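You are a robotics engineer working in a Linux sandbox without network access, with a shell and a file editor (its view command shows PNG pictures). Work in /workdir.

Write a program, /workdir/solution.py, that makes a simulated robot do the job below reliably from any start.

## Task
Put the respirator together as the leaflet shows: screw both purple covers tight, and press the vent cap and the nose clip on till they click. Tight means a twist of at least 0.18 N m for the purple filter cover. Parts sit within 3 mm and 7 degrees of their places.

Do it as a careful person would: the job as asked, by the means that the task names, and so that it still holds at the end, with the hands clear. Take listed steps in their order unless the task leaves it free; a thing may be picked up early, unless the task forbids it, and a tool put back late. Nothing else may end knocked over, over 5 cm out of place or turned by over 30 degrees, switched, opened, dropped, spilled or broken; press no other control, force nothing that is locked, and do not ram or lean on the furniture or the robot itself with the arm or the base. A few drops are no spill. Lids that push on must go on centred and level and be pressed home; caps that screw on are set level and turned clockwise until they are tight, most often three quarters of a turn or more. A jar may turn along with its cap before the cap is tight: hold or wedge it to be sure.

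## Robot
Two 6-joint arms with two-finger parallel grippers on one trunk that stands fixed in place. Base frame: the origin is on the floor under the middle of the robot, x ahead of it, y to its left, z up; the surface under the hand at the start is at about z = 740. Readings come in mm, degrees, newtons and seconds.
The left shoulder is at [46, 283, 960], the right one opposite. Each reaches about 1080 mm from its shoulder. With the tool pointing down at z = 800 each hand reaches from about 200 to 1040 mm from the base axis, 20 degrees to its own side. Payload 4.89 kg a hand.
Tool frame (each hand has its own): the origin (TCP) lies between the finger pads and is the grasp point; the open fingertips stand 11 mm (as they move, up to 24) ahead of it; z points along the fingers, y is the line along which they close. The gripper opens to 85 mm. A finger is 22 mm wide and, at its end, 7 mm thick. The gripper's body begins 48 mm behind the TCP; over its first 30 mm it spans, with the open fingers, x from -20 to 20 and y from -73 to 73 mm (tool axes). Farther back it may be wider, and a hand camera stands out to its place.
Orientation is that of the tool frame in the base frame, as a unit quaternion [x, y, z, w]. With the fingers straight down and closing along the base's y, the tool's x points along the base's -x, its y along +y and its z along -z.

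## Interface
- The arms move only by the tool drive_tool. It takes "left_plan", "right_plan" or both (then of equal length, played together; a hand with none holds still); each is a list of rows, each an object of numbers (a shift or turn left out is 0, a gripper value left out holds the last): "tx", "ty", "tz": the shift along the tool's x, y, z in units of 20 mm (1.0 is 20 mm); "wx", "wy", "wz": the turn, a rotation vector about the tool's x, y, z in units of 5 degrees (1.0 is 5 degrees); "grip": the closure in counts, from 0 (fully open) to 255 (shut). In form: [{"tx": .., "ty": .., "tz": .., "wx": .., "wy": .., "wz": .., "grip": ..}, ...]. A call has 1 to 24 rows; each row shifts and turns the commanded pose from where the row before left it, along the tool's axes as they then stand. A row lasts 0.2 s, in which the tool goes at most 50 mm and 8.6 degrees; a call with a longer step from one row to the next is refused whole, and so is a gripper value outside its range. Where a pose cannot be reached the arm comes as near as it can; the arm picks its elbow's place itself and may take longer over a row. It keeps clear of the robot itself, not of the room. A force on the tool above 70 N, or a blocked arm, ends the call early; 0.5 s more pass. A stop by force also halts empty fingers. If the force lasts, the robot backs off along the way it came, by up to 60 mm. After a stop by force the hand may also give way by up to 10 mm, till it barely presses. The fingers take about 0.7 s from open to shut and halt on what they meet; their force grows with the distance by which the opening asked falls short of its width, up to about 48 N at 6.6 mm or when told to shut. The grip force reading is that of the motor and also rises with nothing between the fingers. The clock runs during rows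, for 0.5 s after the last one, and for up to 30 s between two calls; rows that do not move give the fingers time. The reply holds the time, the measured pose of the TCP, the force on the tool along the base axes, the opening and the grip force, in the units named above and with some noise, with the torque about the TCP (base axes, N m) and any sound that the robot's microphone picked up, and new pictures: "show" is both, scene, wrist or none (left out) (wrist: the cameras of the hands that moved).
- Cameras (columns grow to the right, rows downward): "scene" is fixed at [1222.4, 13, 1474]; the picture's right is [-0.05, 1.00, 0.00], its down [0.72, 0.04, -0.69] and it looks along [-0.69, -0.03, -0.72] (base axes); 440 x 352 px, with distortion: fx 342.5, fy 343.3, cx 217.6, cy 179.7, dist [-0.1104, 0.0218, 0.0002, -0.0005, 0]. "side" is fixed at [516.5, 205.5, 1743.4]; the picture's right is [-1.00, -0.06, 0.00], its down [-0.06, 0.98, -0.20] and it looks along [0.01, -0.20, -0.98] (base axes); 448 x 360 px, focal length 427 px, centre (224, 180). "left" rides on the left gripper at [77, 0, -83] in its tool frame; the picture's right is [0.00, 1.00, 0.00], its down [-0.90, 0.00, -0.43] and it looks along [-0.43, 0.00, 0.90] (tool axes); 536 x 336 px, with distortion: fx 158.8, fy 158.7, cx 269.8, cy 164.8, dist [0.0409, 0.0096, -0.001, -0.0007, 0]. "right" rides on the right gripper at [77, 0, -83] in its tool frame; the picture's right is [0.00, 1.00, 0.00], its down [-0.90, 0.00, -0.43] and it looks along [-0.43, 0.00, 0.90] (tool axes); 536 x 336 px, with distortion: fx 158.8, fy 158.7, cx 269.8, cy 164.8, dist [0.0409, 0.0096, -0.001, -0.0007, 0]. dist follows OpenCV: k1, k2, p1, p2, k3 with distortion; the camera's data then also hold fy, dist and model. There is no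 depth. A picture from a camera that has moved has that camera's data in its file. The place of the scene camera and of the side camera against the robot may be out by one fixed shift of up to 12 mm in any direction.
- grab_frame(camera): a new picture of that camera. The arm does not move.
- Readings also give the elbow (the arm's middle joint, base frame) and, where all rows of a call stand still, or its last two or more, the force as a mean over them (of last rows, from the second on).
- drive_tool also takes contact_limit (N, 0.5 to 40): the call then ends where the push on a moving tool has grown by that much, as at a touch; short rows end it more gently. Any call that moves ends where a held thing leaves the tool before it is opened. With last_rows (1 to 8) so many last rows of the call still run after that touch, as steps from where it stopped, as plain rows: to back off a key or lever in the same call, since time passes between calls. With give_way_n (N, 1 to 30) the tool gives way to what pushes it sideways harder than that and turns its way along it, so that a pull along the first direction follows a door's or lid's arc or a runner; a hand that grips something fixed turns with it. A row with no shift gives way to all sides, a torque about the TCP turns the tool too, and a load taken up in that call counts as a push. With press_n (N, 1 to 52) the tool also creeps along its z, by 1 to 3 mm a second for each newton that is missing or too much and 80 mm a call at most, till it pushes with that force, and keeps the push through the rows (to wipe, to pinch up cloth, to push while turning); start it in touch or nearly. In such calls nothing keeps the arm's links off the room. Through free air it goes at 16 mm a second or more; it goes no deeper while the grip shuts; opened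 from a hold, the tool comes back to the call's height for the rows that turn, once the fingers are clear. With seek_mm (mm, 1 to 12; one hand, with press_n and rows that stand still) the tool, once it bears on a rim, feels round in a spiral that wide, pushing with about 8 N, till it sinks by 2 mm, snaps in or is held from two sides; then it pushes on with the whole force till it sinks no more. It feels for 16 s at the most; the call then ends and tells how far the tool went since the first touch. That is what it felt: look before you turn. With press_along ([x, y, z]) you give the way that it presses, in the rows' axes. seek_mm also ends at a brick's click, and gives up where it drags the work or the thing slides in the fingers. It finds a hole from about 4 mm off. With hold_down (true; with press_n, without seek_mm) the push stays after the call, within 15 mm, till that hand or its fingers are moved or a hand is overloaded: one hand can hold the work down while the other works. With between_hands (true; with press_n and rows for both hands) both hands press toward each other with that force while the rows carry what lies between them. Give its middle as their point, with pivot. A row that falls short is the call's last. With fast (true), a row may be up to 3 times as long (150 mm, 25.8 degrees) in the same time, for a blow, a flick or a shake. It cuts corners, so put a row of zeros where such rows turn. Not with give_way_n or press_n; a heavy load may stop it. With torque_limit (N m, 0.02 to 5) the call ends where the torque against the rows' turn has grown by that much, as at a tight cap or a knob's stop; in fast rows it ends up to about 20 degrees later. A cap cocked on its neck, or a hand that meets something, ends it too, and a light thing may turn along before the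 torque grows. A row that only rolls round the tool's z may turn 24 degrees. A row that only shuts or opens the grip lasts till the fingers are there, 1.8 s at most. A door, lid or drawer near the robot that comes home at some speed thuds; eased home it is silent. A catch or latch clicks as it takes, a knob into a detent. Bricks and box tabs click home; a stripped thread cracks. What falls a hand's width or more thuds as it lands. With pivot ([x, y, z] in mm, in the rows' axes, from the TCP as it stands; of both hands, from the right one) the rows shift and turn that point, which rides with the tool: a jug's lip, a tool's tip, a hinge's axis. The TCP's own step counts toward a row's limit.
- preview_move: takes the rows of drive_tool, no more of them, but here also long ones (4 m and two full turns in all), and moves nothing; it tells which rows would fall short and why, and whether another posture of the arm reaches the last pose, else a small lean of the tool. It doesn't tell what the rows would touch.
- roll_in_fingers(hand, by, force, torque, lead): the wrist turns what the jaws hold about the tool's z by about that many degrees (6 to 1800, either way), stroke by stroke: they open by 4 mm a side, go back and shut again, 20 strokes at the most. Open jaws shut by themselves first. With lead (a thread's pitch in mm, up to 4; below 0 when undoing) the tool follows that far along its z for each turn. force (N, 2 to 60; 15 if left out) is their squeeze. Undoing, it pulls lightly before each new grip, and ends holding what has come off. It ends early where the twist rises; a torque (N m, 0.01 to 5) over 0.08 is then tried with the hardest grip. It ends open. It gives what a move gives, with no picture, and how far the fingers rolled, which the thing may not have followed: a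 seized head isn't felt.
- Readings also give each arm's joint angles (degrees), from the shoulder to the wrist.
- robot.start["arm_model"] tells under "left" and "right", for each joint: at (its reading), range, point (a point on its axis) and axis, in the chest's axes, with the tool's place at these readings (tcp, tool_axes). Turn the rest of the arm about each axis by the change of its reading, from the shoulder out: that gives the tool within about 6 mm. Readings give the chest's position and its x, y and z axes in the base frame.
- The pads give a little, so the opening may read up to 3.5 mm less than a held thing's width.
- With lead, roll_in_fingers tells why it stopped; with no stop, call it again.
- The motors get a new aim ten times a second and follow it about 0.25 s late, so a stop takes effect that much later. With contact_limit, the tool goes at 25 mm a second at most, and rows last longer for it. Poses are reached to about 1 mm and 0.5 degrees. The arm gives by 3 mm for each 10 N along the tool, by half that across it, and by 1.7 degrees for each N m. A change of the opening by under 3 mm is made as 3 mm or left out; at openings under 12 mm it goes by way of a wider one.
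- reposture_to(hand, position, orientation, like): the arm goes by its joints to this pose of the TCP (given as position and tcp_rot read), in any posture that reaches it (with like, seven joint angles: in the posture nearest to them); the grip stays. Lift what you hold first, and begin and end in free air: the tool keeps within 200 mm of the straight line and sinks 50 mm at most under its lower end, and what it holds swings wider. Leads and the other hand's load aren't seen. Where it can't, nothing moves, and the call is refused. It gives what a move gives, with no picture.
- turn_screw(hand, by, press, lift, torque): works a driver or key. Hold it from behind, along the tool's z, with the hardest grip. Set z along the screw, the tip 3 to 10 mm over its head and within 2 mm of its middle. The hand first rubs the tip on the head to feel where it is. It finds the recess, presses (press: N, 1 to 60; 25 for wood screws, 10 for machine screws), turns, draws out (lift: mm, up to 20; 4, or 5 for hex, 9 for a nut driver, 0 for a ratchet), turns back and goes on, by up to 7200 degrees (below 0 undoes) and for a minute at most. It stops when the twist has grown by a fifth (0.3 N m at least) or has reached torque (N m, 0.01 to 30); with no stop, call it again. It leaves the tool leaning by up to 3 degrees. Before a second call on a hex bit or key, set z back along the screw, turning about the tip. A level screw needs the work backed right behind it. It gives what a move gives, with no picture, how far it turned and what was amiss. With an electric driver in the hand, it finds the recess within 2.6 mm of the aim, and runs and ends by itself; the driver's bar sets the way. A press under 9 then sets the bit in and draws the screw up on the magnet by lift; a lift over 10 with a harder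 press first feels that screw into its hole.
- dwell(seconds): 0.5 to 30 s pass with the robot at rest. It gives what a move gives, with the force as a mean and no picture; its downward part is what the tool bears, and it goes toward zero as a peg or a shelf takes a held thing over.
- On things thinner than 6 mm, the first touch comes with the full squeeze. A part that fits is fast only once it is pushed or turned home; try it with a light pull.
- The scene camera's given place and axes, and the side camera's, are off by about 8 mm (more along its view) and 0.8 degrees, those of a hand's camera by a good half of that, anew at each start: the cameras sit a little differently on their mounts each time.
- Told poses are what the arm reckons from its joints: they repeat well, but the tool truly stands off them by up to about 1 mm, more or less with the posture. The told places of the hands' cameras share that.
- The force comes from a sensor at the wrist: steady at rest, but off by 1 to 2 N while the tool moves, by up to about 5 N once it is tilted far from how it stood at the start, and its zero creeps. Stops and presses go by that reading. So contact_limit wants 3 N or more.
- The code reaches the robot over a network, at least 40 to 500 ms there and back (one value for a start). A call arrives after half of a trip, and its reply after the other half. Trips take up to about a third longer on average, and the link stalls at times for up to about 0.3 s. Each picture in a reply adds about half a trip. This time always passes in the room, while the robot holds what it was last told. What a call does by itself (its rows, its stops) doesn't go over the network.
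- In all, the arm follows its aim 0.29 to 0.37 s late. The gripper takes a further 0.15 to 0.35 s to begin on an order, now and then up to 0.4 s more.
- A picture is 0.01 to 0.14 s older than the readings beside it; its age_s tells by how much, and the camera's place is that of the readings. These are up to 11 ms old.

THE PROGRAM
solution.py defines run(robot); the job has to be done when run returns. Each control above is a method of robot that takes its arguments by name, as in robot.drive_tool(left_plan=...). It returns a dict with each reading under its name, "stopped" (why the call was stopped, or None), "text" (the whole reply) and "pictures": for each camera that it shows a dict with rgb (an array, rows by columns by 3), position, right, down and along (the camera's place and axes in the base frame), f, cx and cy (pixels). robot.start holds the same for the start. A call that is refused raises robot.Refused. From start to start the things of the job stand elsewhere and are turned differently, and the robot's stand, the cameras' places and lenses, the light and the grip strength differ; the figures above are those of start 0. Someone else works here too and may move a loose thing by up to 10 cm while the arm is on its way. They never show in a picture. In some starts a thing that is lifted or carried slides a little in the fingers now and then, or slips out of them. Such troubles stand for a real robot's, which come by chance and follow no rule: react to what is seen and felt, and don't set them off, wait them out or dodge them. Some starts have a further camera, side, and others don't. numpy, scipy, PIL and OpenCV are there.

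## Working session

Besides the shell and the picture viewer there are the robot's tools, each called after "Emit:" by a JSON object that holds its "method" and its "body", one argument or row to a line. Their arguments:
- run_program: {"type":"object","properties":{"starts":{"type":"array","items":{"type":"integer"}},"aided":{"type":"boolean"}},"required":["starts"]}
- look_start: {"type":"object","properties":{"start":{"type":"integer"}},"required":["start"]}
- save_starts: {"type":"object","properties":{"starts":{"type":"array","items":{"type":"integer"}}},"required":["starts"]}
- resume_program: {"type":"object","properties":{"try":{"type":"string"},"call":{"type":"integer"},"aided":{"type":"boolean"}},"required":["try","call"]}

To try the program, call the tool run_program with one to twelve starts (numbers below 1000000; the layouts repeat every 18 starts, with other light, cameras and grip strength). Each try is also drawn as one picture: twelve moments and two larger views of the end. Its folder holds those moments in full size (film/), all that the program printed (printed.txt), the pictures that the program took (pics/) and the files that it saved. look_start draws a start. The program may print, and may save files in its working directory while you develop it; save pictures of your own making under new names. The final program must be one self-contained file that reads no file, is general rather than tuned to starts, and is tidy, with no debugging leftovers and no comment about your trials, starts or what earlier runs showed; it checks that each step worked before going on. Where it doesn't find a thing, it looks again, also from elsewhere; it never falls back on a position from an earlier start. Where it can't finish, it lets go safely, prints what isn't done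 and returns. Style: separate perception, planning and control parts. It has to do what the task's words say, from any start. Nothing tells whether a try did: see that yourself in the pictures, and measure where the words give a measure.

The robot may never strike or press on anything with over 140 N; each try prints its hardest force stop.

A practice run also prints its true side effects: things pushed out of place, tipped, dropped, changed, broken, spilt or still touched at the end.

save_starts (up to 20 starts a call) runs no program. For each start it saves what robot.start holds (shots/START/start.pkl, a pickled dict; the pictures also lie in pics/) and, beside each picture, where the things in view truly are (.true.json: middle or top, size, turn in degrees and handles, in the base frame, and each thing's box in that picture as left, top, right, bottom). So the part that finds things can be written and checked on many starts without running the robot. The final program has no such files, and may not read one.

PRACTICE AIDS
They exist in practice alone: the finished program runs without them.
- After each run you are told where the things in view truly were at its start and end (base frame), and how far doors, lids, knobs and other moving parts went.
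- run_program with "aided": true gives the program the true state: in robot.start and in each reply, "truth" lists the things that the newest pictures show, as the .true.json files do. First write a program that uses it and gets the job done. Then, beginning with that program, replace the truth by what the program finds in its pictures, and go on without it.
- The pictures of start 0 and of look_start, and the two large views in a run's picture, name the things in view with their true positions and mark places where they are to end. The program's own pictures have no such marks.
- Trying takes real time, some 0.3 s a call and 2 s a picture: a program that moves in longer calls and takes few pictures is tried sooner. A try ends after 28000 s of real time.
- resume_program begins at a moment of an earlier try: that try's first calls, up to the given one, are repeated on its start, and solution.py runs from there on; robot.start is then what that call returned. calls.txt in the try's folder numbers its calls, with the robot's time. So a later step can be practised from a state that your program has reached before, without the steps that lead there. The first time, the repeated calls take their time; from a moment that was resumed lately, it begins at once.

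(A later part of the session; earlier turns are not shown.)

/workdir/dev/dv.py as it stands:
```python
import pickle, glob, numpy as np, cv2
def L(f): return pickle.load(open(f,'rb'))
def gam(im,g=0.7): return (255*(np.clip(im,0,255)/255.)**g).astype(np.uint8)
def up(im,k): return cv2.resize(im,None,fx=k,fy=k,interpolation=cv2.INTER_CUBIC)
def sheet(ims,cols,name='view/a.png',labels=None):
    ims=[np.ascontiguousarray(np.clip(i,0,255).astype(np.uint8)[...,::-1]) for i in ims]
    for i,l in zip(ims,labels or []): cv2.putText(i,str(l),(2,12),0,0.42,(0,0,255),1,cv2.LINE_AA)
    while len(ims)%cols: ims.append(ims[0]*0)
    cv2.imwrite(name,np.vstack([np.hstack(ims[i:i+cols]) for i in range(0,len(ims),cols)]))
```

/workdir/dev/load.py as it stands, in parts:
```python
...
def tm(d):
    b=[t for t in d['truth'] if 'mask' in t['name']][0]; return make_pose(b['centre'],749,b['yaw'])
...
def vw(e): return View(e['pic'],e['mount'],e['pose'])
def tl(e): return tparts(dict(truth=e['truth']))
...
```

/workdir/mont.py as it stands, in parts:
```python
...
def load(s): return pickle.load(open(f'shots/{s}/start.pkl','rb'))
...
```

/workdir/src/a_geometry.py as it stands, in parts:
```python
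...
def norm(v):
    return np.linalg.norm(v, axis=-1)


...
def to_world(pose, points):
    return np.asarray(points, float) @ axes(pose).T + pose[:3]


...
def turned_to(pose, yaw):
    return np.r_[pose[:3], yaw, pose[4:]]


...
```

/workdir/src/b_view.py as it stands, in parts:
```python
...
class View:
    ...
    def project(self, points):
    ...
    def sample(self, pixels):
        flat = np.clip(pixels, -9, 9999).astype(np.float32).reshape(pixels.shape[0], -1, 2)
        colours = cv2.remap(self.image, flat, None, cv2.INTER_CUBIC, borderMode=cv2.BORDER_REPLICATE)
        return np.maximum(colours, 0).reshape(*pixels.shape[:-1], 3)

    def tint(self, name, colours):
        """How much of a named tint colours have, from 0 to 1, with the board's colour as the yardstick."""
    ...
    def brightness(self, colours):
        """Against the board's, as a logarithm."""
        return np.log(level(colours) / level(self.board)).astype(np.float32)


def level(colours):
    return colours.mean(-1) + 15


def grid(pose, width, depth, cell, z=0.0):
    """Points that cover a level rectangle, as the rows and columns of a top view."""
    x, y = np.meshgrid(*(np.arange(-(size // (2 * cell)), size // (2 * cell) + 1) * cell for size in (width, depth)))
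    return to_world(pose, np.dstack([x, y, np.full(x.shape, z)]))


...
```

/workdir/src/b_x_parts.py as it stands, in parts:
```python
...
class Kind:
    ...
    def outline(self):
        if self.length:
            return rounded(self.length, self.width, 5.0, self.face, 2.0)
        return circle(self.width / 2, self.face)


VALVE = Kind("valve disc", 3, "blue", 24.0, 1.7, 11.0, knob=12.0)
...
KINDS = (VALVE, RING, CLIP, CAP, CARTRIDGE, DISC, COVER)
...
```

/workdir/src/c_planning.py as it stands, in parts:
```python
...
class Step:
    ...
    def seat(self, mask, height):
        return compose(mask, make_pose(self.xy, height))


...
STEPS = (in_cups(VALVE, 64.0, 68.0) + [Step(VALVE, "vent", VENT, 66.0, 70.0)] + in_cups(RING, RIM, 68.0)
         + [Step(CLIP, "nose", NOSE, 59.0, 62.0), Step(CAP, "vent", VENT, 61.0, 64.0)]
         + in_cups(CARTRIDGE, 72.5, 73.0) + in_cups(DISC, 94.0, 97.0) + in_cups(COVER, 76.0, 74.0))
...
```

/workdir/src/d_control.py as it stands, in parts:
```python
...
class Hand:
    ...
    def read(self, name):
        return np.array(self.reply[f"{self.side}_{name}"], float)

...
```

View /workdir/view/a.png

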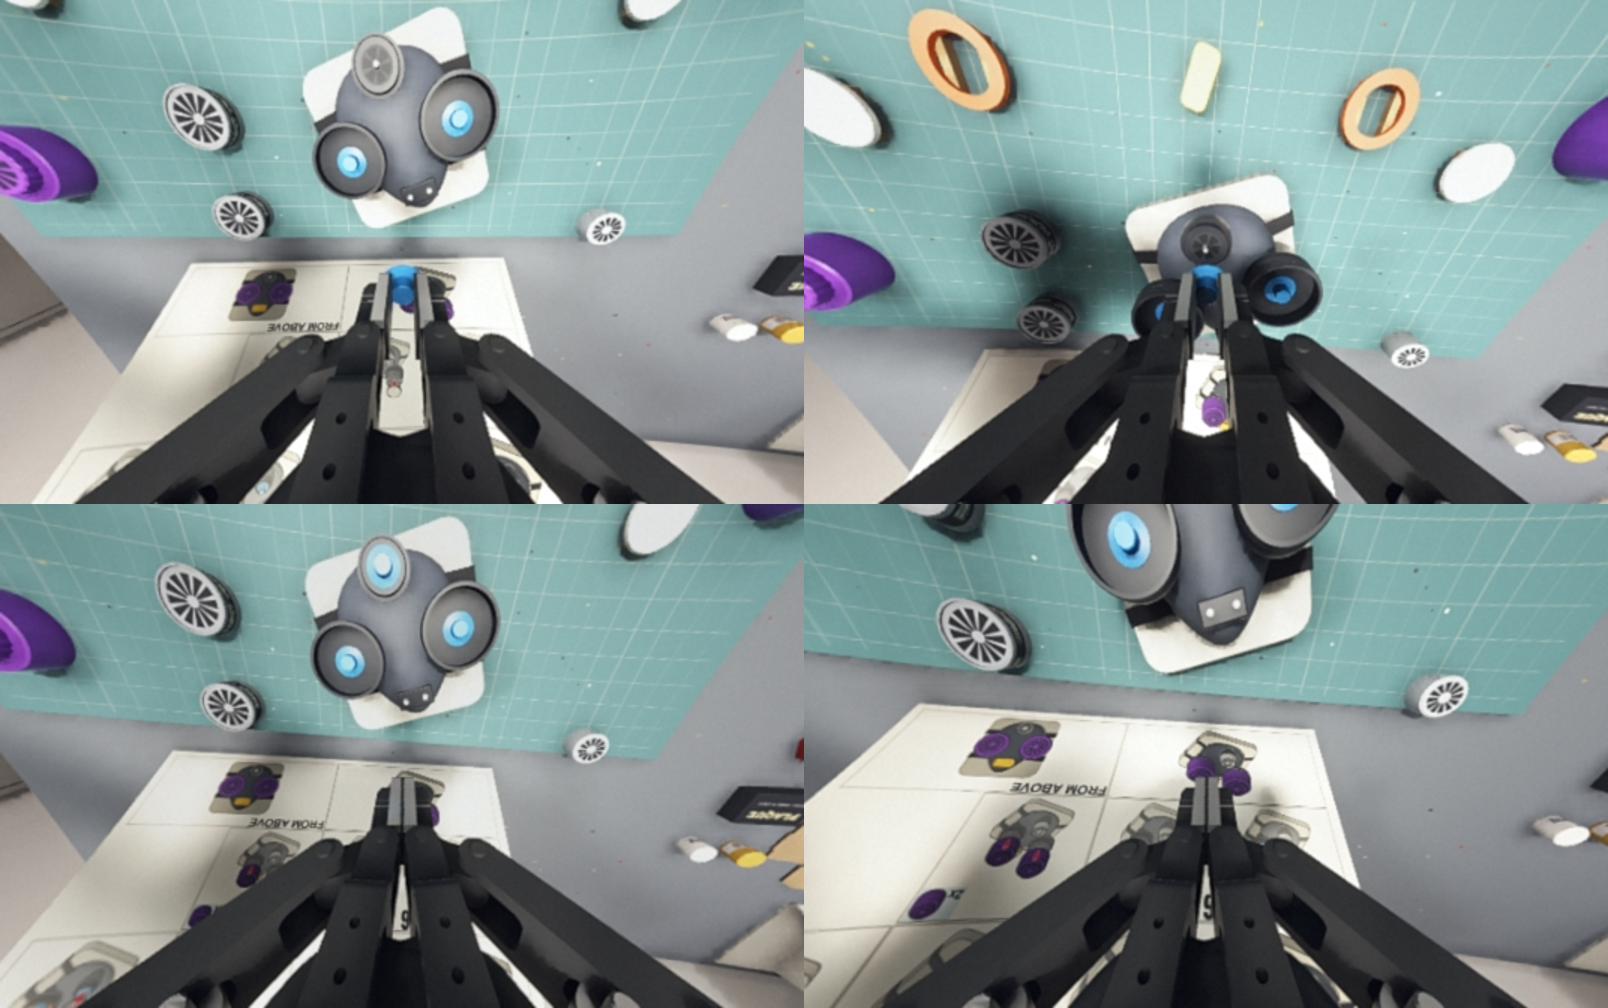

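View /workdir/view/b.png

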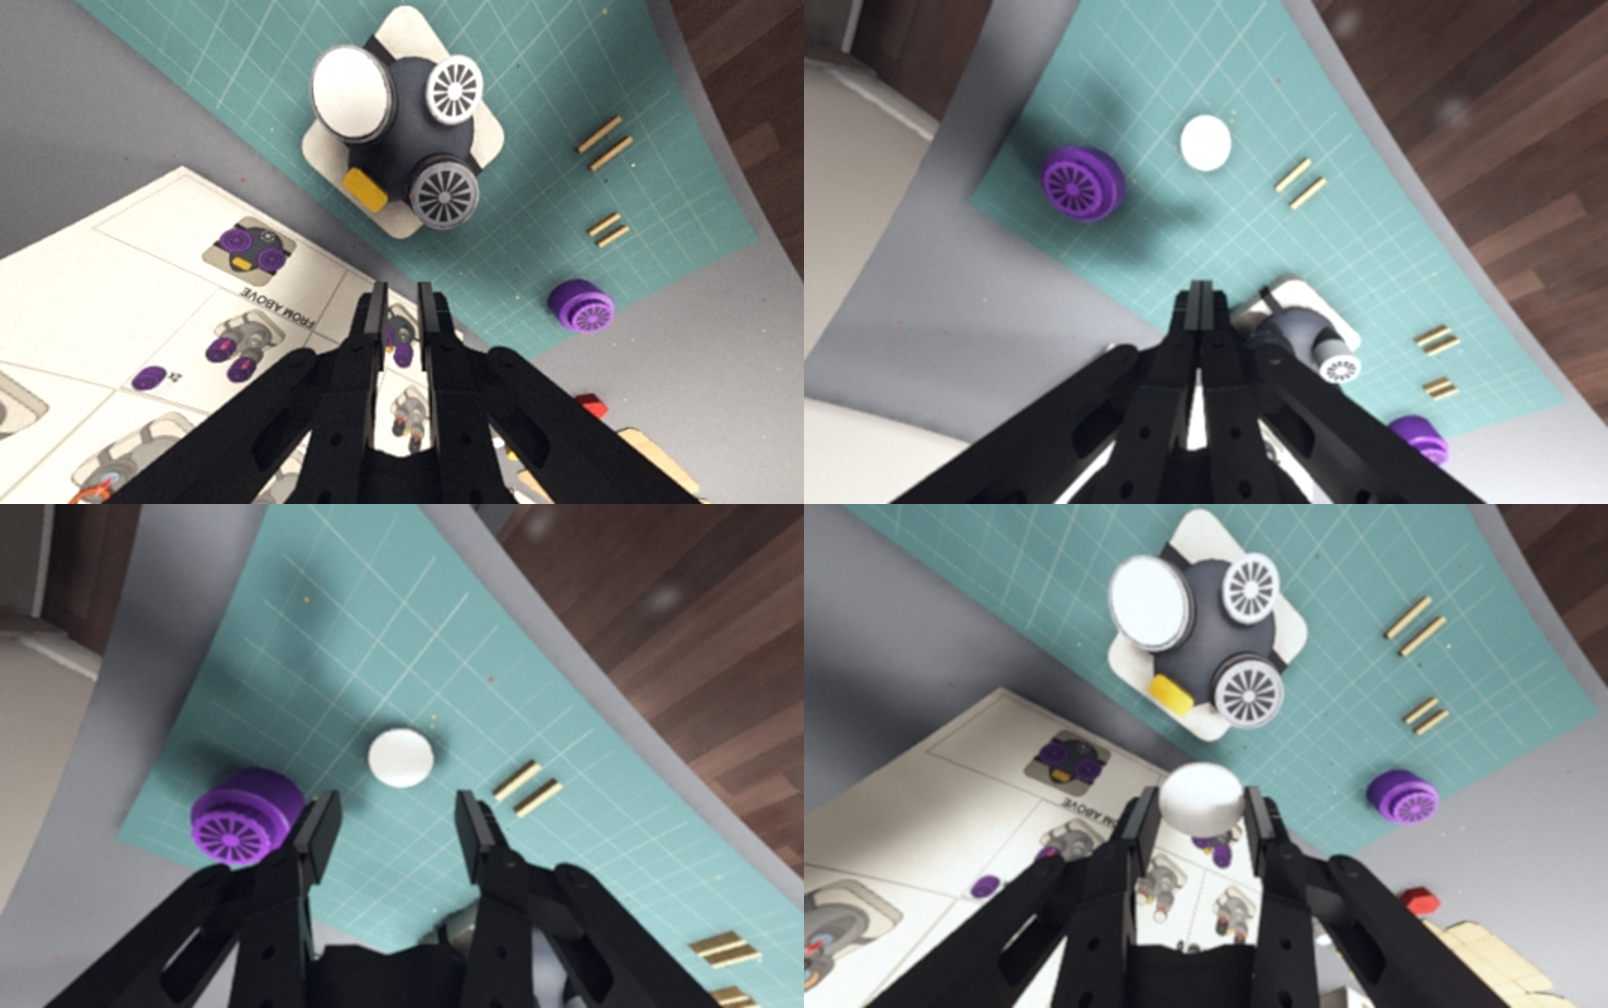

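```bash
cd /workdir && ls runs/032_start1011/pics | grep png | sort -n | tail -45 | tr '\n' ' '; echo; grep -c grab_frame runs/032_start1011/calls.txt;  ls runs/032_start1011/pics | grep -c png; grep grab_frame runs/032_start1011/calls.txt | tail -26 | tr '\n' ';'
cat > dev/sheet.py <<'EOF'
import sys
from PIL import Image
d,out,cols,k=sys.argv[1],sys.argv[2],int(sys.argv[3]),float(sys.argv[4])
import glob
files=[glob.glob(f'{d}/pics/{n}_*.png')[0] for n in sys.argv[5:]]
ims=[Image.open(f).convert('RGB') for f in files]
ims=[i.resize((int(i.width*k),int(i.height*k)),Image.BICUBIC) for i in ims]
w,h=ims[0].size
S=Image.new('RGB',(w*cols,h*((len(ims)+cols-1)//cols)))
for n,i in enumerate(ims): S.paste(i,(w*(n%cols),h*(n//cols)))
S.save(out)
EOF
python3 dev/sheet.py runs/032_start1011 view/a.png 3 1 498 503 506 510 513 516
```

```text
283_right.png 286_right.png 300_right.png 303_right.png 308_right.png 318_right.png 321_right.png 339_right.png 343_left.png 347_left.png 359_left.png 362_left.png 375_left.png 379_right.png 383_right.png 395_right.png 398_right.png 410_right.png 414_left.png 418_left.png 430_left.png 433_left.png 445_left.png 449_left.png 453_left.png 464_left.png 467_left.png 478_left.png 482_right.png 486_right.png 498_right.png 503_left.png 506_left.png 510_right.png 513_right.png 516_right.png 521_left.png 524_left.png 527_left.png 531_right.png 534_right.png 537_right.png 542_left.png 545_left.png 548_left.png 
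99
103
374 571.7 s grab_frame;385 586.4 s grab_frame;388 589.7 s grab_frame;400 608.5 s grab_frame;403 612.6 s grab_frame;407 617.9 s grab_frame;418 634.5 s grab_frame;421 637.9 s grab_frame;431 654.1 s grab_frame;435 662.9 s grab_frame;439 668.1 s grab_frame;450 683.5 s grab_frame;455 694.6 s grab_frame;458 700.2 s grab_frame;462 708.6 s grab_frame;465 711.9 s grab_frame;468 715.3 s grab_frame;472 725.3 s grab_frame;475 728.7 s grab_frame;478 732.0 s grab_frame;482 745.9 s grab_frame;485 749.3 s grab_frame;488 752.6 s grab_frame;492 762.6 s grab_frame;495 765.9 s grab_frame;498 769.3 s grab_frame;
```

View /workdir/view/a.png

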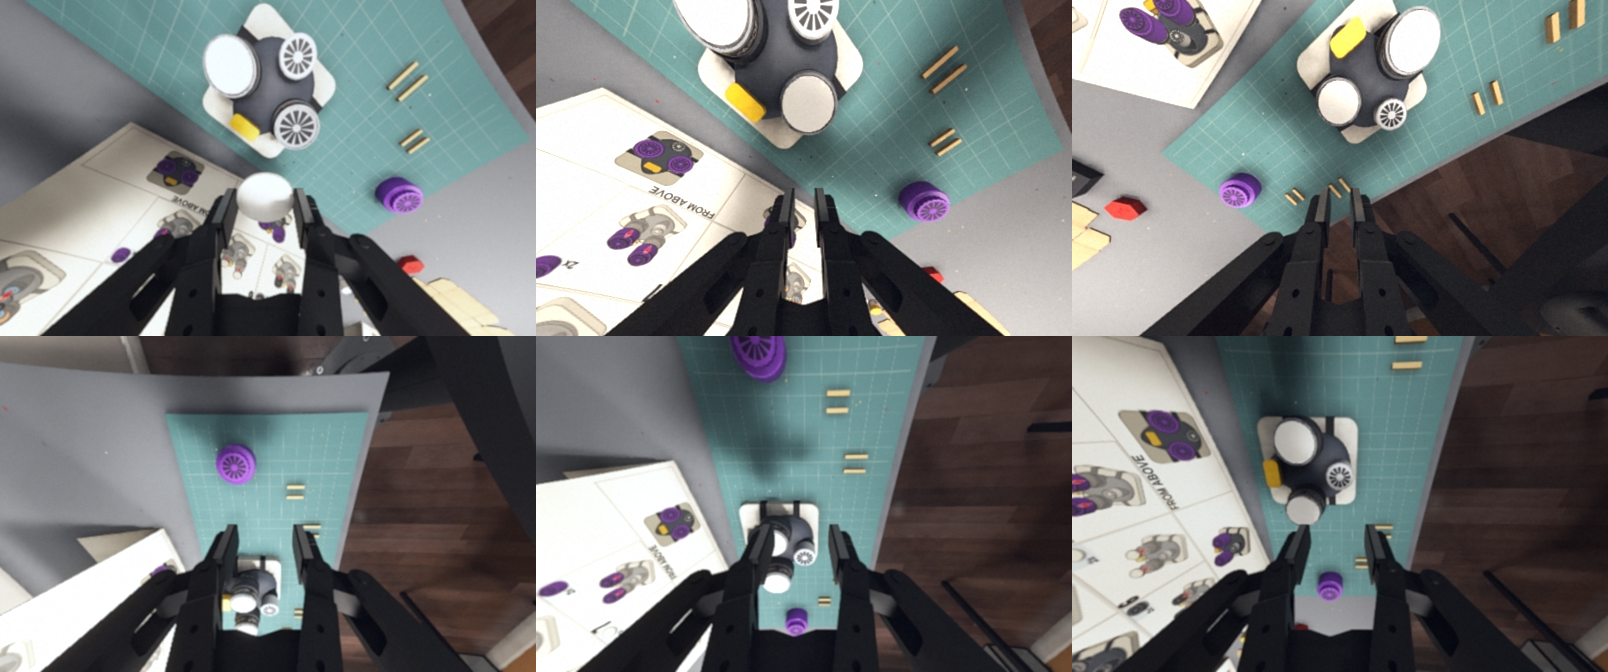

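```bash
cd /workdir && for f in runs/0[12]*/trace.txt runs/03*/trace.txt; do grep -H -B3 "left the tool\|no longer in" $f | grep -v "^--" | cut -c1-210 ; done | tail -60; python3 - <<'EOF'
import glob,re,collections,numpy as np
P=collections.defaultdict(list)
for f in sorted(glob.glob('runs/02[3-9]*/trace.txt')+glob.glob('runs/03*/trace.txt')):
    k=None
    for l in open(f):
        m=re.search(r'pick (\w+ \w+) ',l)
        if m:k=m.group(1)
        m=re.search(r'proud (-?[\d.]+) clicked',l)
        if m:P[k].append(float(m.group(1)))
for k,v in P.items(): print(k,len(v),np.round(np.percentile(v,[0,3,25,50,75,97,100]),1))
EOF
cat dev/load.py
```

```text
runs/022_start13/trace.txt:  !attempt: Dropped the sealing ring is no longer in the fingers
runs/022_start13/trace.txt:  !pick: Dropped the sealing ring is no longer in the fingers
runs/022_start13/trace.txt:  !pick: Dropped the sealing ring is no longer in the fingers
runs/022_start14/trace.txt-   aim [ 683.2 -139.8  851.9  210.    -0.    -0. ]
runs/022_start14/trace.txt-      feel False [ 0.2  0.  -0.5] F [0.1 0.2 0.7]
runs/022_start14/trace.txt-   proud 0.3 clicked False
runs/022_start14/trace.txt:  !pick: Dropped the sealing ring is no longer in the fingers
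runs/022_start14/trace.txt:  !pick: Dropped the sealing ring is no longer in the fingers
runs/022_start14/trace.txt:  !pick: Dropped the sealing ring is no longer in the fingers
runs/022_start14/trace.txt:  !pick: Dropped the sealing ring is no longer in the fingers
runs/022_start14/trace.txt-[59] t=440 pick sealing ring right at [ 502.5 -115.4  827.7  144.8   -0.    -0. ] hold [ 0.2 -0.  22.   0.   0.   0. ] w=42.0 g=1.7
runs/022_start14/trace.txt-   aim [747.3 -75.5 852.5 150.2  -0.   -0. ]
runs/022_start14/trace.txt:  !attempt: Dropped the sealing ring is no longer in the fingers
runs/022_start15/trace.txt-      feel True [ 0.3 -0.2 10. ] F [-0.2  0.2 -0.7]
runs/022_start15/trace.txt-      feel False [-0.1 -0.1  4.4] F [-3.4 -1.9  9.9]
runs/022_start15/trace.txt-   proud 1.8 clicked False
runs/022_start15/trace.txt:  !pick: Dropped the sealing ring is no longer in the fingers
runs/022_start15/trace.txt:     * 381.4 [] the held thing left the tool; the commanded pose is now the  at [682.5, 134.6, 828.0]
runs/022_start15/trace.txt-  !pick: Dropped the part left the fingers
runs/022_start15/trace.txt:     * 400.8 [] the held thing left the tool; the commanded pose is now the  at [681.6, 134.5, 810.9]
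runs/022_start23/trace.txt-      feel True [ 0.3 -0.4  0.1] F [-0.3 -0.2  0.3]
runs/022_start23/trace.txt-   proud 0.5 clicked False
runs/022_start23/trace.txt-[50] t=369 pick sealing ring right at [508.1 -40.9 827.9 144.8  -0.1  -0.2] hold [ 0.6 -0.  21.3  0.   0.   0. ] w=40.0 g=2.3
runs/022_start23/trace.txt:     * 370.7 ['heard: thud'] the held thing left the tool; the commanded pose is now the at [600.0, -50.6, 929.4]
runs/022_start30/trace.txt-   proud 0.5 clicked False
runs/022_start30/trace.txt-[52] t=430 pick sealing ring right at [ 509.  -112.8  828.5  144.8   -0.1   -0.2] hold [-0.3  0.  21.7  0.   0.   0. ] w=41.6 g=1.9
runs/022_start30/trace.txt-   aim [749.7 -75.6 852.2 150.2  -0.   -0. ]
runs/022_start30/trace.txt:  !attempt: Dropped the sealing ring is no longer in the fingers
runs/024_start50/trace.txt-   aim [679.4 -71.3 840.9 314.9  -0.   -0. ]
runs/024_start50/trace.txt-      feel True [-0.   0.3  3.5] F [-0.1  0.7  2.5]
runs/024_start50/trace.txt-   proud 0.7 clicked False
runs/024_start50/trace.txt:  !pick: Lost the sealing ring is no longer in the fingers
runs/024_start53/trace.txt-   aim [784.   30.8 853.5 179.9  -0.   -0. ]
runs/024_start53/trace.txt-      feel True [ 0.1 -0.1  3.9] F [-0.6  1.5  1. ]
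runs/024_start53/trace.txt-   proud -0.9 clicked False
runs/024_start53/trace.txt:     * 639.8 [] the held thing left the tool; the commanded pose is now the  at [850.6, 245.9, 783.3]
runs/024_start56/trace.txt-   aim [683.8 -68.5 865.4 179.9  -0.   -0. ]
runs/024_start56/trace.txt-      feel True [-0.1 -0.4  4.4] F [-0.7 -0.5  1.8]
runs/024_start56/trace.txt-   proud -0.1 clicked False
runs/024_start56/trace.txt:     * 777.1 [] the held thing left the tool; the commanded pose is now the  at [815.3, 210.7, 783.0]
runs/028_start61/trace.txt-calibrated left [-3.8  2.2  7.5 -0.   1.   0.1] mask [680.6  -1.9 749.  225.1   0.    0. ]
runs/028_start61/trace.txt-calibrated right [-0.5 -1.4 -2.3  0.5  0.3  0.1] mask [681.5  -1.7 749.  225.1   0.    0. ]
runs/028_start61/trace.txt-stock sealring:1.00 valvdisc:1.00 filtcart:1.00 filtcart:1.00 filtcove:1.00 sealring:1.00 valvdisc:0.99 filtdisc:0.99 valvdisc:0.99 filtdisc:0.97 noseclip:0.96 filtcove:0.93 ventcap:0
runs/028_start61/trace.txt:     * 158.2 [] the held thing left the tool; the commanded pose is now the  at [538.4, 97.9, 825.3]
runs/029_start61/trace.txt-     * 185.7 [] the force on the tool passed its limit at 70 N (the readings at [644.4, -37.2, 847.3]
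runs/029_start61/trace.txt-      seek [644.4 -37.2 847.3 179.9   0.3   0.3] nd): the force on the tool passed its limit a
runs/029_start61/trace.txt-  !attempt: Failed the valve disc does not go down on the first cup
runs/029_start61/trace.txt:     * 189.6 [] the held thing left the tool; the commanded pose is now the  at [533.6, -116.9, 807.2]
runs/029_start61/trace.txt-   aim [712.8  31.7 852.9 180.8  -0.   -0. ]
runs/029_start61/trace.txt-      feel True [0.4 0.7 4.3] F [0.3 0.3 0.8]
runs/029_start61/trace.txt-   proud -1.0 clicked False
runs/029_start61/trace.txt:     * 922.8 [] the held thing left the tool; the commanded pose is now the  at [780.3, 245.4, 829.5]
runs/029_start61/trace.txt-  !attempt: Failed the filter disc stands 3 mm proud
runs/029_start61/trace.txt-   aim [713.3  31.6 868.6 180.8  -0.   -0. ]
runs/029_start61/trace.txt-   proud -0.2 clicked False
runs/029_start61/trace.txt:     * 1107.6 [] the held thing left the tool; the commanded pose is now the at [713.7, 31.9, 873.3]
runs/029_start63/trace.txt-  !attempt: Failed the filter disc stands 3 mm proud
runs/029_start63/trace.txt-   aim [ 784.8 -112.2  868.6  179.8   -0.    -0. ]
runs/029_start63/trace.txt-   proud 0.2 clicked False
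runs/029_start63/trace.txt:     * 977.4 [] the held thing left the tool; the commanded pose is now the at [784.2, -112.3, 872.6]
sealing ring 43 [-1.4 -1.2 -0.3  0.4  0.9  1.8  2.1]
valve disc 79 [-0.4 -0.1  0.4  0.7  1.   2.8  6.6]
nose clip 21 [-0.8 -0.3  0.3  0.5  0.6  1.2  1.5]
vent cap 36 [-0.9 -0.5  0.2  1.2  6.3  6.7  6.7]
filter cartridge 41 [-1.9 -1.3 -0.7  0.3  1.   5.6  6.8]
filter disc 38 [-0.9 -0.8 -0.2  0.2  0.5  2.1  2.3]
filter cover 34 [-0.7 -0.6  0.   0.3  0.8  3.4  3.5]
import sys; sys.path.insert(0,'/workdir/dev'); sys.path.insert(0,'/workdir')
from dv import *
import os
for f in sorted(glob.glob('/workdir/src/[abc]*.py')): exec(compile(open(f).read(),f,'exec'))
RUNS=sorted(glob.glob('/workdir/runs/01[45]_start*/data.pkl'))
def tb(d):
    b=[t for t in d['truth'] if 'board' in t['name']][0]; return make_pose(b['centre'],749,b['yaw'])
def tm(d):
    b=[t for t in d['truth'] if 'mask' in t['name']][0]; return make_pose(b['centre'],749,b['yaw'])
def mk(d,e,mount=np.zeros(6)): return View(e['pic'],mount,e['pose']).balance(grid(tb(d),740,310,8).reshape(-1,3))
def mk(d,e,mount=np.zeros(6)): return View(e['pic'],mount,e['pose'])
NAME={'blue':VALVE,'orange':RING,'yellow':CLIP,'silver':CAP,'grey':CARTRIDGE,'white':DISC,'purple':COVER}
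def tparts(d): return [(NAME[t['name'].split()[0]],t) for t in d['truth'] if t['name'].split()[0] in NAME and t['name'].endswith(NAME[t['name'].split()[0]].name)]
np.set_printoptions(suppress=True,linewidth=220,precision=2)
def vw(e): return View(e['pic'],e['mount'],e['pose'])
def tl(e): return tparts(dict(truth=e['truth']))
def draw(v,k,p,half=50,n=300,reach=2.0):
    c=v.project(to_world(p,[0,0,k.height/2])); s=n/(2*half); g=c+(np.dstack(np.meshgrid(np.arange(n),np.arange(n)))-n/2)/s
    im=np.ascontiguousarray(gam(v.sample(g),.6)); e=part_edges(v,p,reach,k); f=lambda a:tuple(((a-c)*s+n/2).round().astype(int).tolist())
    for a,w in zip(e.pixels,e.weight):
        if w>.2: cv2.circle(im,f(a),1,(255,0,0),-1)
    for a in v.project(to_world(p,e.points)): cv2.circle(im,f(a),1,(255,255,0),-1)
    return im
```

Emit:
{"method": "run_program", "body": {
  "starts": [1009,1011],
  "aided": true
}}

```text
start 1009: the program ran to its end; ended at 456 s after 253 calls; force stops 0; side effects: none; picture: runs/033_start1009/film.png
truly, at the start (base frame, mm): respirator mask middle [783.0, -42.0, 789.0], turned -115.0 degrees; blue valve disc middle [895.0, 31.0, 754.0], turned -107.0 degrees; blue valve disc middle [454.0, -58.0, 751.0], turned 72.0 degrees; blue valve disc middle [438.0, -153.0, 754.0], turned -154.0 degrees; orange sealing ring middle [755.0, 136.0, 759.0], turned -135.0 degrees; grey filter cartridge middle [639.0, -165.0, 762.0], turned -119.0 degrees; white filter disc middle [851.0, 175.0, 759.0], turned -135.0 degrees; orange sealing ring middle [543.0, -76.0, 759.0], turned -135.0 degrees; grey filter cartridge middle [710.0, -229.0, 762.0], turned 120.0 degrees; white filter disc middle [504.0, -172.0, 759.0], turned -135.0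 degrees; purple filter cover middle [890.0, 259.0, 769.0], turned 175.0 degrees; purple filter cover middle [550.0, -320.0, 769.0], turned 10.0 degrees; silver vent cap middle [1018.0, 54.0, 759.0], turned -17.0 degrees; yellow nose clip middle [651.0, 47.0, 755.0], turned -62.0 degrees; teal project board middle [716.0, -37.0, 748.0], turned -135.0 degrees
truly, at the end (base frame, mm): respirator mask middle [783.0, -42.0, 789.0], turned -115.0 degrees; blue valve disc middle [763.0, -83.0, 822.0], turned -118.0 degrees; blue valve disc middle [803.0, 0.0, 822.0], turned 78.0 degrees; blue valve disc middle [736.0, -20.0, 824.0], turned -152.0 degrees; orange sealing ring middle [755.0, 136.0, 759.0], turned -135.0 degrees; grey filter cartridge middle [639.0, -165.0, 762.0], turned -119.0 degrees; white filter disc middle [851.0, 175.0, 759.0], turned -135.0 degrees; orange sealing ring middle [543.0, -76.0, 759.0], turned -135.0 degrees; grey filter cartridge middle [710.0, -229.0, 762.0], turned 120.0 degrees; white filter disc middle [504.0, -172.0, 759.0], turned -135.0 degrees; purple filter cover middle [890.0, 259.0, 769.0], turned 175.0 degrees; purple filter cover middle [550.0, -320.0, 769.0], turned 10.0 degrees; silver vent cap middle [1018.0, 54.0, 759.0], turned -17.0 degrees; yellow nose clip middle [651.0, 47.0, 755.0], turned -62.0 degrees
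Stopped: no loose valve disc is in sight. Not done: valve disc (vent), sealing ring (first cup), sealing ring (second cup), nose clip (nose), vent cap (vent), filter cartridge (first cup), filter cartridge (second cup), filter disc (first cup), filter disc (second cup), filter cover (first cup), filter cover (second cup).
last step 2 cpu 48 pics 60 | s2[46] !attempt: Lost the valve disc is not on the vent | s2[60] !pick: Missing no loose valve disc is in sight

start 1011: the program ran to its end; ended at 927 s after 563 calls; force stops 0; side effects: none; picture: runs/033_start1011/film.png
truly, at the start (base frame, mm): respirator mask middle [681.0, -2.0, 789.0], turned -135.0 degrees; blue valve disc middle [602.0, 202.0, 754.0], turned 89.0 degrees; blue valve disc middle [709.0, 303.0, 754.0], turned -68.0 degrees; blue valve disc middle [774.0, 153.0, 754.0], turned -158.0 degrees; orange sealing ring middle [684.0, 206.0, 759.0], turned -135.0 degrees; grey filter cartridge middle [905.0, 102.0, 762.0], turned 41.0 degrees; white filter disc middle [780.0, 245.0, 759.0], turned -135.0 degrees; orange sealing ring middle [472.0, -6.0, 759.0], turned -135.0 degrees; grey filter cartridge middle [616.0, -156.0, 762.0], turned 8.0 degrees; white filter disc middle [433.0, -101.0, 759.0], turned -135.0 degrees; purple filter cover middle [886.0, 237.0, 769.0], turned 104.0 degrees; purple filter cover middle [469.0, -219.0, 769.0], turned -54.0 degrees; silver vent cap middle [790.0, 336.0, 759.0], turned -93.0 degrees; yellow nose clip middle [378.0, -121.0, 755.0], turned -23.0 degrees; teal project board middle [646.0, 33.0, 748.0], turned -135.0 degrees; leaflet middle [908.0, -134.0, 873.0], turned -127.0 degrees
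truly, at the end (base frame, mm): respirator mask middle [681.0, -2.0, 789.0], turned -136.0 degrees; blue valve disc middle [648.0, -34.0, 822.0], turned 94.0 degrees; blue valve disc middle [645.0, 35.0, 824.0], turned -68.0 degrees; blue valve disc middle [714.0, 30.0, 822.0], turned -163.0 degrees; orange sealing ring middle [649.0, -35.0, 819.0], turned -139.0 degrees; grey filter cartridge middle [715.0, 31.0, 835.0], turned 44.0 degrees; white filter disc middle [649.0, -34.0, 848.0], turned -141.0 degrees; orange sealing ring middle [714.0, 31.0, 819.0], turned -137.0 degrees; grey filter cartridge middle [649.0, -35.0, 835.0], turned 13.0 degrees; white filter disc middle [714.0, 30.0, 848.0], turned -132.0 degrees; purple filter cover middle [648.0, -35.0, 843.0], turned 94.0 degrees; purple filter cover middle [714.0, 30.0, 843.0], turned -89.0 degrees; silver vent cap middle [645.0, 35.0, 824.0], turned -85.0 degrees; yellow nose clip middle [713.0, -35.0, 817.0], turned 45.0 degrees
last step 12 cpu 47 pics 93 |
```

```bash
cd /workdir && tail -22 runs/033_start1009/trace.txt | cut -c1-170; cat > dev/t_shows.py <<'EOF'
exec(open('dev/load.py').read())
import collections
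out=collections.defaultdict(list)
for f in sorted(glob.glob('runs/02[2-9]*/data.pkl')+glob.glob('runs/03*/data.pkl')):
    d=L(f)
    for i,e in enumerate(d['log']):
        if e['tag']!='locate_mask' or not e['truth'] or e['step']<0: continue
        step=STEPS[e['step']]; k=step.kind
        try: m=tm(dict(truth=e['truth']))
        except IndexError: continue
        m=turned_to(m,m[3]+180*round((e['mask'][3]-m[3])/180))
        v=vw(e); place=step.seat(m,step.foot)
        if norm((m[:3]-v.eye)[:2])>45: continue
        there=[t for kk,t in tl(e) if kk is k and norm(np.array(t['centre'][:2])-place[:2])<6 and abs(t['centre'][2]-place[2]-k.height/2)<8]
        out[k.name,bool(there)].append((f,i,v,place,k))
pickle.dump({key:[(f,i,place) for f,i,v,place,k in val] for key,val in out.items()},open('view/shows.pkl','wb'))
def ring(v,place,k,r,z=None):
    pts=to_world(place,(k.outline()[0]*[r,r,1]))
    return v.sample(v.project(pts[None]))[0]
for key in sorted(out):
    rows=[]
    for f,i,v,place,k in out[key]:
        c=ring(v,place,k,0.8); c2=ring(v,place,k,0.6)
        rows.append([v.tint(k.tint,c).mean(), np.std(v.brightness(c2)), np.median((c[:,2]-c[:,0])/level(c))-(v.board[2]-v.board[1])/level(v.board), np.median(v.brightness(c))])
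    rows=np.array(rows)
    print(key,len(rows)); print(np.percentile(rows,[0,3,50,97,100],axis=0).T)
EOF
timeout 550 python3 dev/t_shows.py
```

```text
calibrated left [ -1.8  -0.4 -14.9  -0.   -0.1  -0.1] mask [782.5 -41.4 749.  245.1   0.    0. ]
calibrated right [ 0.7  1.  -0.  -0.5  0.2  0.2] mask [783.3 -41.6 749.  244.9   0.    0. ]
stock sealring:1.00 filtcove:1.00 filtdisc:0.99 valvdisc:0.99 filtcart:0.99 sealring:0.99 noseclip:0.98 filtcove:0.98 valvdisc:0.97 valvdisc:0.96 filtdisc:0.94 filtcart:0
[30] t=183 pick valve disc left at [893.6  30.5 826.1 214.7   3.3   2.2] hold [ 1.2  0.  27.   0.  -4.   0. ] w=12.4 g=16.7
      feel False [-0.1  0.5 -0.8] F [0.2 0.2 0.2]
      feel True [0.3 0.2 4.2] F [0.4 0.1 0.8]
   laid at [ 615.  -252.1  749.   210.     0.     0. ]
[32] t=221 pick valve disc right at [ 615.8 -251.9  825.5  175.    -0.    -0.2] hold [-0.1  0.  26.6  0.   0.   0. ] w=11.5 g=20.0
   aim [763.9 -83.2 839.6 169.9  -0.   -0. ]
      feel True [-0.2 -0.2  3.3] F [-0.1  0.6  1. ]
   proud 0.5 clicked False
[38] t=276 pick valve disc right at [419.9 -26.4 804.8 136.3  29.8 -28.9] hold [-0.7  0.  26.7  0.   0.   0. ] w=12.0 g=20.7
   aim [803.5  -0.5 839.7 139.9  -0.   -0. ]
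      feel True [-0.1  0.2  9.1] F [-0.8 -0.5  1.2]
      feel True [-0.4  0.4  2.9] F [-1.   0.1  1.1]
   proud 0.7 clicked False
[43] t=329 pick valve disc right at [ 438.8 -153.7  825.7  135.1    0.1    0.1] hold [ 0.1  0.  26.2  0.   0.   0. ] w=11.5 g=18.5
   aim [736.3 -19.6 841.2 139.9  -0.   -0. ]
      feel False [-0.5  0.   3.7] F [-1.5 -1.1  6.7]
   proud 0.6 clicked False
  !attempt: Lost the valve disc is not on the vent
  !pick: Missing no loose valve disc is in sight
('filter cartridge', False) 52
[[ 0.    0.    0.26  0.47  0.51]
 [ 0.08  0.17  0.24  0.37  0.49]
 [-0.97 -0.92 -0.72 -0.31 -0.15]
 [-0.97 -0.79 -0.13  0.11  0.12]]
('filter cartridge', True) 61
[[ 1.    1.    1.    1.    1.  ]
 [ 0.24  0.25  0.34  0.45  0.47]
 [-0.03 -0.02  0.02  0.07  0.09]
 [-0.48 -0.45  0.31  0.44  0.46]]
('filter cover', False) 49
[[ 0.    0.    0.    0.    0.15]
 [ 0.    0.    0.01  0.12  0.19]
 [-0.09 -0.07  0.03  0.07  0.08]
 [-0.65 -0.41  0.03  0.14  0.18]]
('filter cover', True) 58
[[ 0.76  0.97  1.    1.    1.  ]
 [ 0.13  0.16  0.22  0.3   0.34]
 [ 0.01  0.03  0.24  0.38  0.45]
 [-0.6  -0.51  0.18  0.35  0.36]]
('filter disc', False) 53
[[ 1.    1.    1.    1.    1.  ]
 [ 0.21  0.22  0.3   0.39  0.41]
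 [-0.09 -0.03  0.02  0.05  0.07]
 [-0.62 -0.38  0.13  0.31  0.35]]
('filter disc', True) 60
[[ 1.    1.    1.    1.    1.  ]
 [ 0.    0.    0.01  0.07  0.1 ]
 [-0.12 -0.09 -0.01  0.08  0.09]
 [ 0.1   0.34  0.54  0.77  0.8 ]]
('nose clip', False) 27
[[ 0.    0.    0.01  0.1   0.13]
 [ 0.1   0.11  0.19  0.29  0.29]
 [-0.09 -0.06  0.04  0.12  0.13]
 [-0.92 -0.91 -0.52 -0.21 -0.13]]
('nose clip', True) 31
[[ 1.    1.    1.    1.    1.  ]
 [ 0.01  0.01  0.04  0.09  0.09]
 [-1.06 -1.03 -0.85 -0.32 -0.3 ]
 [-0.19 -0.13  0.25  0.51  0.54]]
('sealing ring', False) 60
[[ 0.    0.    0.    0.    0.  ]
 [ 0.04  0.05  0.1   0.26  0.37]
 [-0.1  -0.04  0.06  0.22  0.27]
 [-1.68 -1.25 -0.48 -0.15 -0.  ]]
('sealing ring', True) 61
[[ 1.    1.    1.    1.    1.  ]
 [ 0.07  0.09  0.16  0.35  0.39]
 [-1.18 -1.11 -0.91 -0.54 -0.39]
 [-0.82 -0.39  0.13  0.25  0.31]]
('valve disc', False) 135
[[ 0.    0.    0.    0.58  0.79]
 [ 0.03  0.04  0.06  0.38  0.62]
 [-0.07 -0.02  0.08  0.64  0.8 ]
 [-1.54 -1.39 -0.61 -0.12 -0.09]]
('valve disc', True) 103
[[ 0.36  0.65  1.    1.    1.  ]
 [ 0.06  0.07  0.13  0.22  0.25]
 [ 0.22  0.28  0.74  0.94  0.98]
 [-0.83 -0.75  0.11  0.29  0.38]]
('vent cap', False) 49
[[ 0.32  0.35  0.73  0.99  1.  ]
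 [ 0.05  0.06  0.22  0.38  0.47]
 [-0.01  0.01  0.06  0.26  0.27]
 [-0.91 -0.52 -0.04  0.07  0.19]]
('vent cap', True) 31
[[ 1.    1.    1.    1.    1.  ]
 [ 0.15  0.15  0.27  0.4   0.43]
 [-0.04 -0.04  0.    0.05  0.05]
 [-0.29 -0.06  0.44  0.73  0.75]]
```

```bash
cd /workdir && cat > dev/t_shows2.py <<'EOF'
exec(open('dev/load.py').read())
import functools
S=pickle.load(open('view/shows.pkl','rb'))
D=functools.lru_cache(2)(L)
def patch(v,place,k,n=130):
    g=grid(place,k.radius*3.2,k.radius*3.2,k.radius*3.2/n,k.face)[:n,:n]
    im=gam(v.sample(v.project(g)),.9); return cv2.resize(np.ascontiguousarray(im),(n,n))
ims=[];labels=[]
for there in (True,False):
    rows=[]
    for f,i,place in S['valve disc',there]:
        v=vw(D(f)['log'][i]); k=VALVE
        pts=to_world(place,k.outline()[0]*[.8,.8,1]); c=v.sample(v.project(pts[None]))[0]
        rows.append((v.tint('blue',c).mean(), np.median((c[:,2]-c[:,0])/level(c))-(v.board[2]-v.board[1])/level(v.board), f,i,patch(v,place,k), np.median(c,0)))
    rows.sort(key=lambda r:r[1]*(1 if there else -1))
    for r in rows[:12]:
        print(there,round(r[0],2),round(r[1],2),r[2][5:-9],r[3],r[5]); ims.append(r[4]); labels.append(f'{there} {r[0]:.2f}')
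sheet(ims,12,labels=labels)
EOF
timeout 550 python3 dev/t_shows2.py
```

```text
True 0.99 0.22 022_start20 44 [197.13 251.94 254.43]
True 0.71 0.23 024_start14 37 [186.22 252.82 255.  ]
True 0.73 0.26 022_start14 37 [179.98 250.44 254.92]
True 0.36 0.27 033_start1009 45 [184.84 233.16 245.26]
True 0.42 0.39 024_start58 42 [143.64 207.49 241.88]
True 0.65 0.39 024_start56 42 [140.37 198.05 225.33]
True 0.65 0.43 024_start50 37 [157.78 220.65 241.36]
True 0.83 0.44 024_start55 45 [143.91 206.41 226.25]
True 0.75 0.45 022_start17 42 [131.36 195.8  222.28]
True 1.0 0.45 022_start34 42 [142.13 193.17 213.57]
True 0.83 0.46 024_start53 42 [102.7  155.65 184.1 ]
True 0.95 0.48 022_start25 42 [147.91 225.39 249.01]
False 0.79 0.8 028_start62 33 [ 44.85  70.15 105.95]
False 0.79 0.79 028_start62 34 [ 43.9   69.75 105.48]
False 0.61 0.68 029_start62 33 [ 50.31  68.38 107.28]
False 0.61 0.64 028_start62 36 [ 48.    70.03 101.69]
False 0.58 0.64 029_start62 39 [22.05 25.91 40.83]
False 0.55 0.55 029_start62 38 [20.92 24.38 33.9 ]
False 0.55 0.51 028_start62 38 [49.22 60.63 82.75]
False 0.56 0.48 028_start61 34 [31.4  60.75 82.12]
False 0.0 0.28 022_start34 35 [12.51 13.43 19.02]
False 0.05 0.27 029_start63 35 [19.41 22.02 29.85]
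False 0.48 0.26 028_start62 40 [53.41 57.39 64.3 ]
False 0.02 0.23 024_start52 35 [22.6  24.7  30.44]
```

View /workdir/view/a.png

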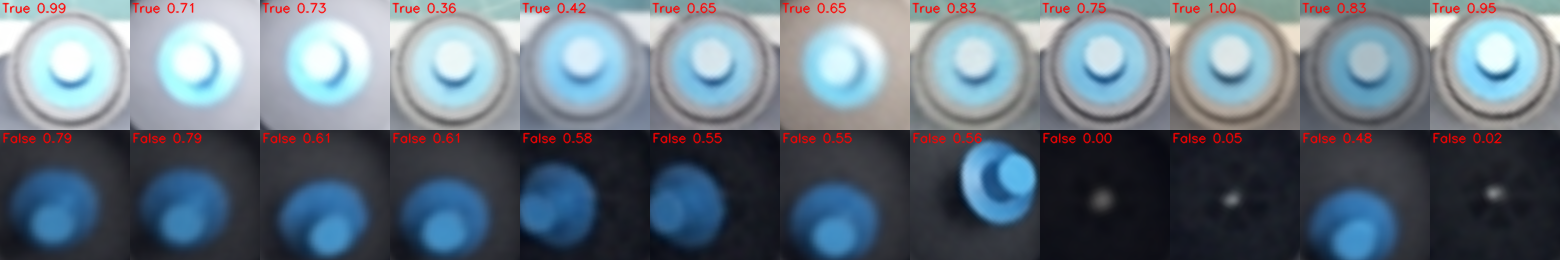

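```bash
cd /workdir && cat > dev/t_shows3.py <<'EOF'
exec(open('dev/load.py').read())
import functools, collections
S=pickle.load(open('view/shows.pkl','rb'))
D=functools.lru_cache(2)(L)
KN={k.name:k for k in KINDS}
todo=sorted((f,i,key,tuple(place)) for key,val in S.items() for f,i,place in val if not f[5:8] in ('028','029','030'))
R=collections.defaultdict(list)
for f,i,key,place in todo:
    v=vw(D(f)['log'][i]); k=KN[key[0]]; place=np.array(place)
    ring=lambda r: v.sample(v.project(to_world(place,k.outline()[0][None]*[r,r,1])))
    c8,c6,c5=ring(.8),ring(.6),ring(.45)
    R[key].append([np.maximum(v.tint(k.tint,c8),v.tint('teal',c8)).mean(),1-v.tint('plain',c8).mean(),1-v.tint('plain',c6).mean(),1-v.tint('plain',c5).mean(),v.brightness(c6).std(),v.brightness(c5).std()])
print('own|teal .8, notplain .8 .6 .45, std .6 .45')
for key in sorted(R):
    r=np.array(R[key]); print(key,len(r)); print('   min',r.min(0),'med',np.median(r,0),'max',r.max(0))
EOF
timeout 550 python3 dev/t_shows3.py; cat dev/t_close.py | head -60
```

```text
own|teal .8, notplain .8 .6 .45, std .6 .45
('filter cartridge', False) 42
   min [0.   0.49 0.47 0.57 0.08 0.11] med [0.28 0.74 0.86 0.9  0.25 0.27] max [0.53 1.   0.98 0.98 0.42 0.34]
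('filter cartridge', True) 42
   min [1.   0.   0.   0.   0.24 0.18] med [1.   0.   0.   0.   0.34 0.29] max [1.   0.   0.   0.   0.45 0.42]
('filter cover', False) 42
   min [0.02 0.02 0.   0.   0.   0.  ] med [0.35 0.35 0.   0.   0.01 0.  ] max [0.41 0.41 0.   0.   0.19 0.13]
('filter cover', True) 42
   min [0.76 0.48 0.83 0.7  0.13 0.12] med [1.   1.   0.99 0.99 0.23 0.19] max [1.   1.   1.   1.   0.34 0.3 ]
('filter disc', False) 42
   min [1.   0.   0.   0.   0.21 0.12] med [1.   0.   0.   0.   0.3  0.26] max [1.   0.   0.   0.   0.41 0.34]
('filter disc', True) 42
   min [1. 0. 0. 0. 0. 0.] med [1. 0. 0. 0. 0. 0.] max [1.   0.   0.   0.   0.1  0.08]
('nose clip', False) 21
   min [0.   0.   0.   0.   0.1  0.22] med [0.01 0.   0.   0.   0.2  0.37] max [0.13 0.   0.   0.   0.29 0.43]
('nose clip', True) 21
   min [1.   0.75 0.65 0.64 0.01 0.01] med [1.   1.   1.   1.   0.05 0.04] max [1.   1.   1.   1.   0.09 0.08]
('sealing ring', False) 48
   min [0.   0.   0.   0.73 0.04 0.06] med [0.   0.   0.   0.92 0.1  0.19] max [0.01 0.26 0.57 1.   0.33 0.32]
('sealing ring', True) 45
   min [1.   0.6  0.23 0.6  0.07 0.07] med [1.   1.   0.55 0.91 0.16 0.21] max [1.   1.   1.   1.   0.37 0.34]
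('valve disc', False) 90
   min [0.   0.   0.   0.   0.03 0.02] med [0.   0.   0.   0.   0.06 0.05] max [0.02 0.57 0.48 0.27 0.25 0.2 ]
('valve disc', True) 78
   min [0.72 0.72 0.81 0.54 0.06 0.08] med [1.   1.   1.   1.   0.13 0.19] max [1.   1.   1.   1.   0.25 0.41]
('vent cap', False) 21
   min [0.67 0.15 0.45 0.81 0.05 0.05] med [0.96 0.28 0.51 1.   0.14 0.09] max [1.   0.68 0.95 1.   0.39 0.24]
('vent cap', True) 21
   min [1.   0.   0.   0.   0.15 0.1 ] med [1.   0.   0.   0.   0.23 0.18] max [1.   0.   0.   0.   0.39 0.25]
exec(open('dev/load.py').read())
res={}
for f in sorted(sum([glob.glob(a+'/data.pkl') for a in sys.argv[2:]],[])):
    d=L(f); log=d['log']
    for i,e in enumerate(log):
        if e['tag']=='approach' and log[i-1]['tag']=='locate' and e['truth']:
            k=STEPS[e['step']].kind
            if sys.argv[1] not in k.name and sys.argv[1]!='all': continue
            v0,v1=vw(log[i-1]),vw(e)
            ts=[t for kk,t in tl(e) if kk is k]
            if not ts: continue
            t=min(ts,key=lambda t:norm(np.array(t['centre'][:2])-e['pose'][:2]))
            if t['tilt']>5 or norm(np.array(t['centre'][:2])-e['pose'][:2])>35: continue
            p=make_pose(t['centre'],t['foot_top_z'][0]>753 and 757 or 749,t['yaw'])
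            a,sa=fit_part([v0],k,p,[X,Y]); c,sc=fit_part([v1],k,a,[X,Y])
            res.setdefault(k.name,[]).append((norm(a[:2]-t['centre'][:2]),sa[0],norm((a-c)[:2]),sc[0]))
for k,v in res.items():
    v=np.array(v); print(k,len(v),'err',np.percentile(v[:,0],[50,95,100]),'share',np.percentile(v[:,1],[0,5,50]),'diff',np.percentile(v[:,2],[50,95,100]),'close share',np.percentile(v[:,3],[0,5,50]))
```

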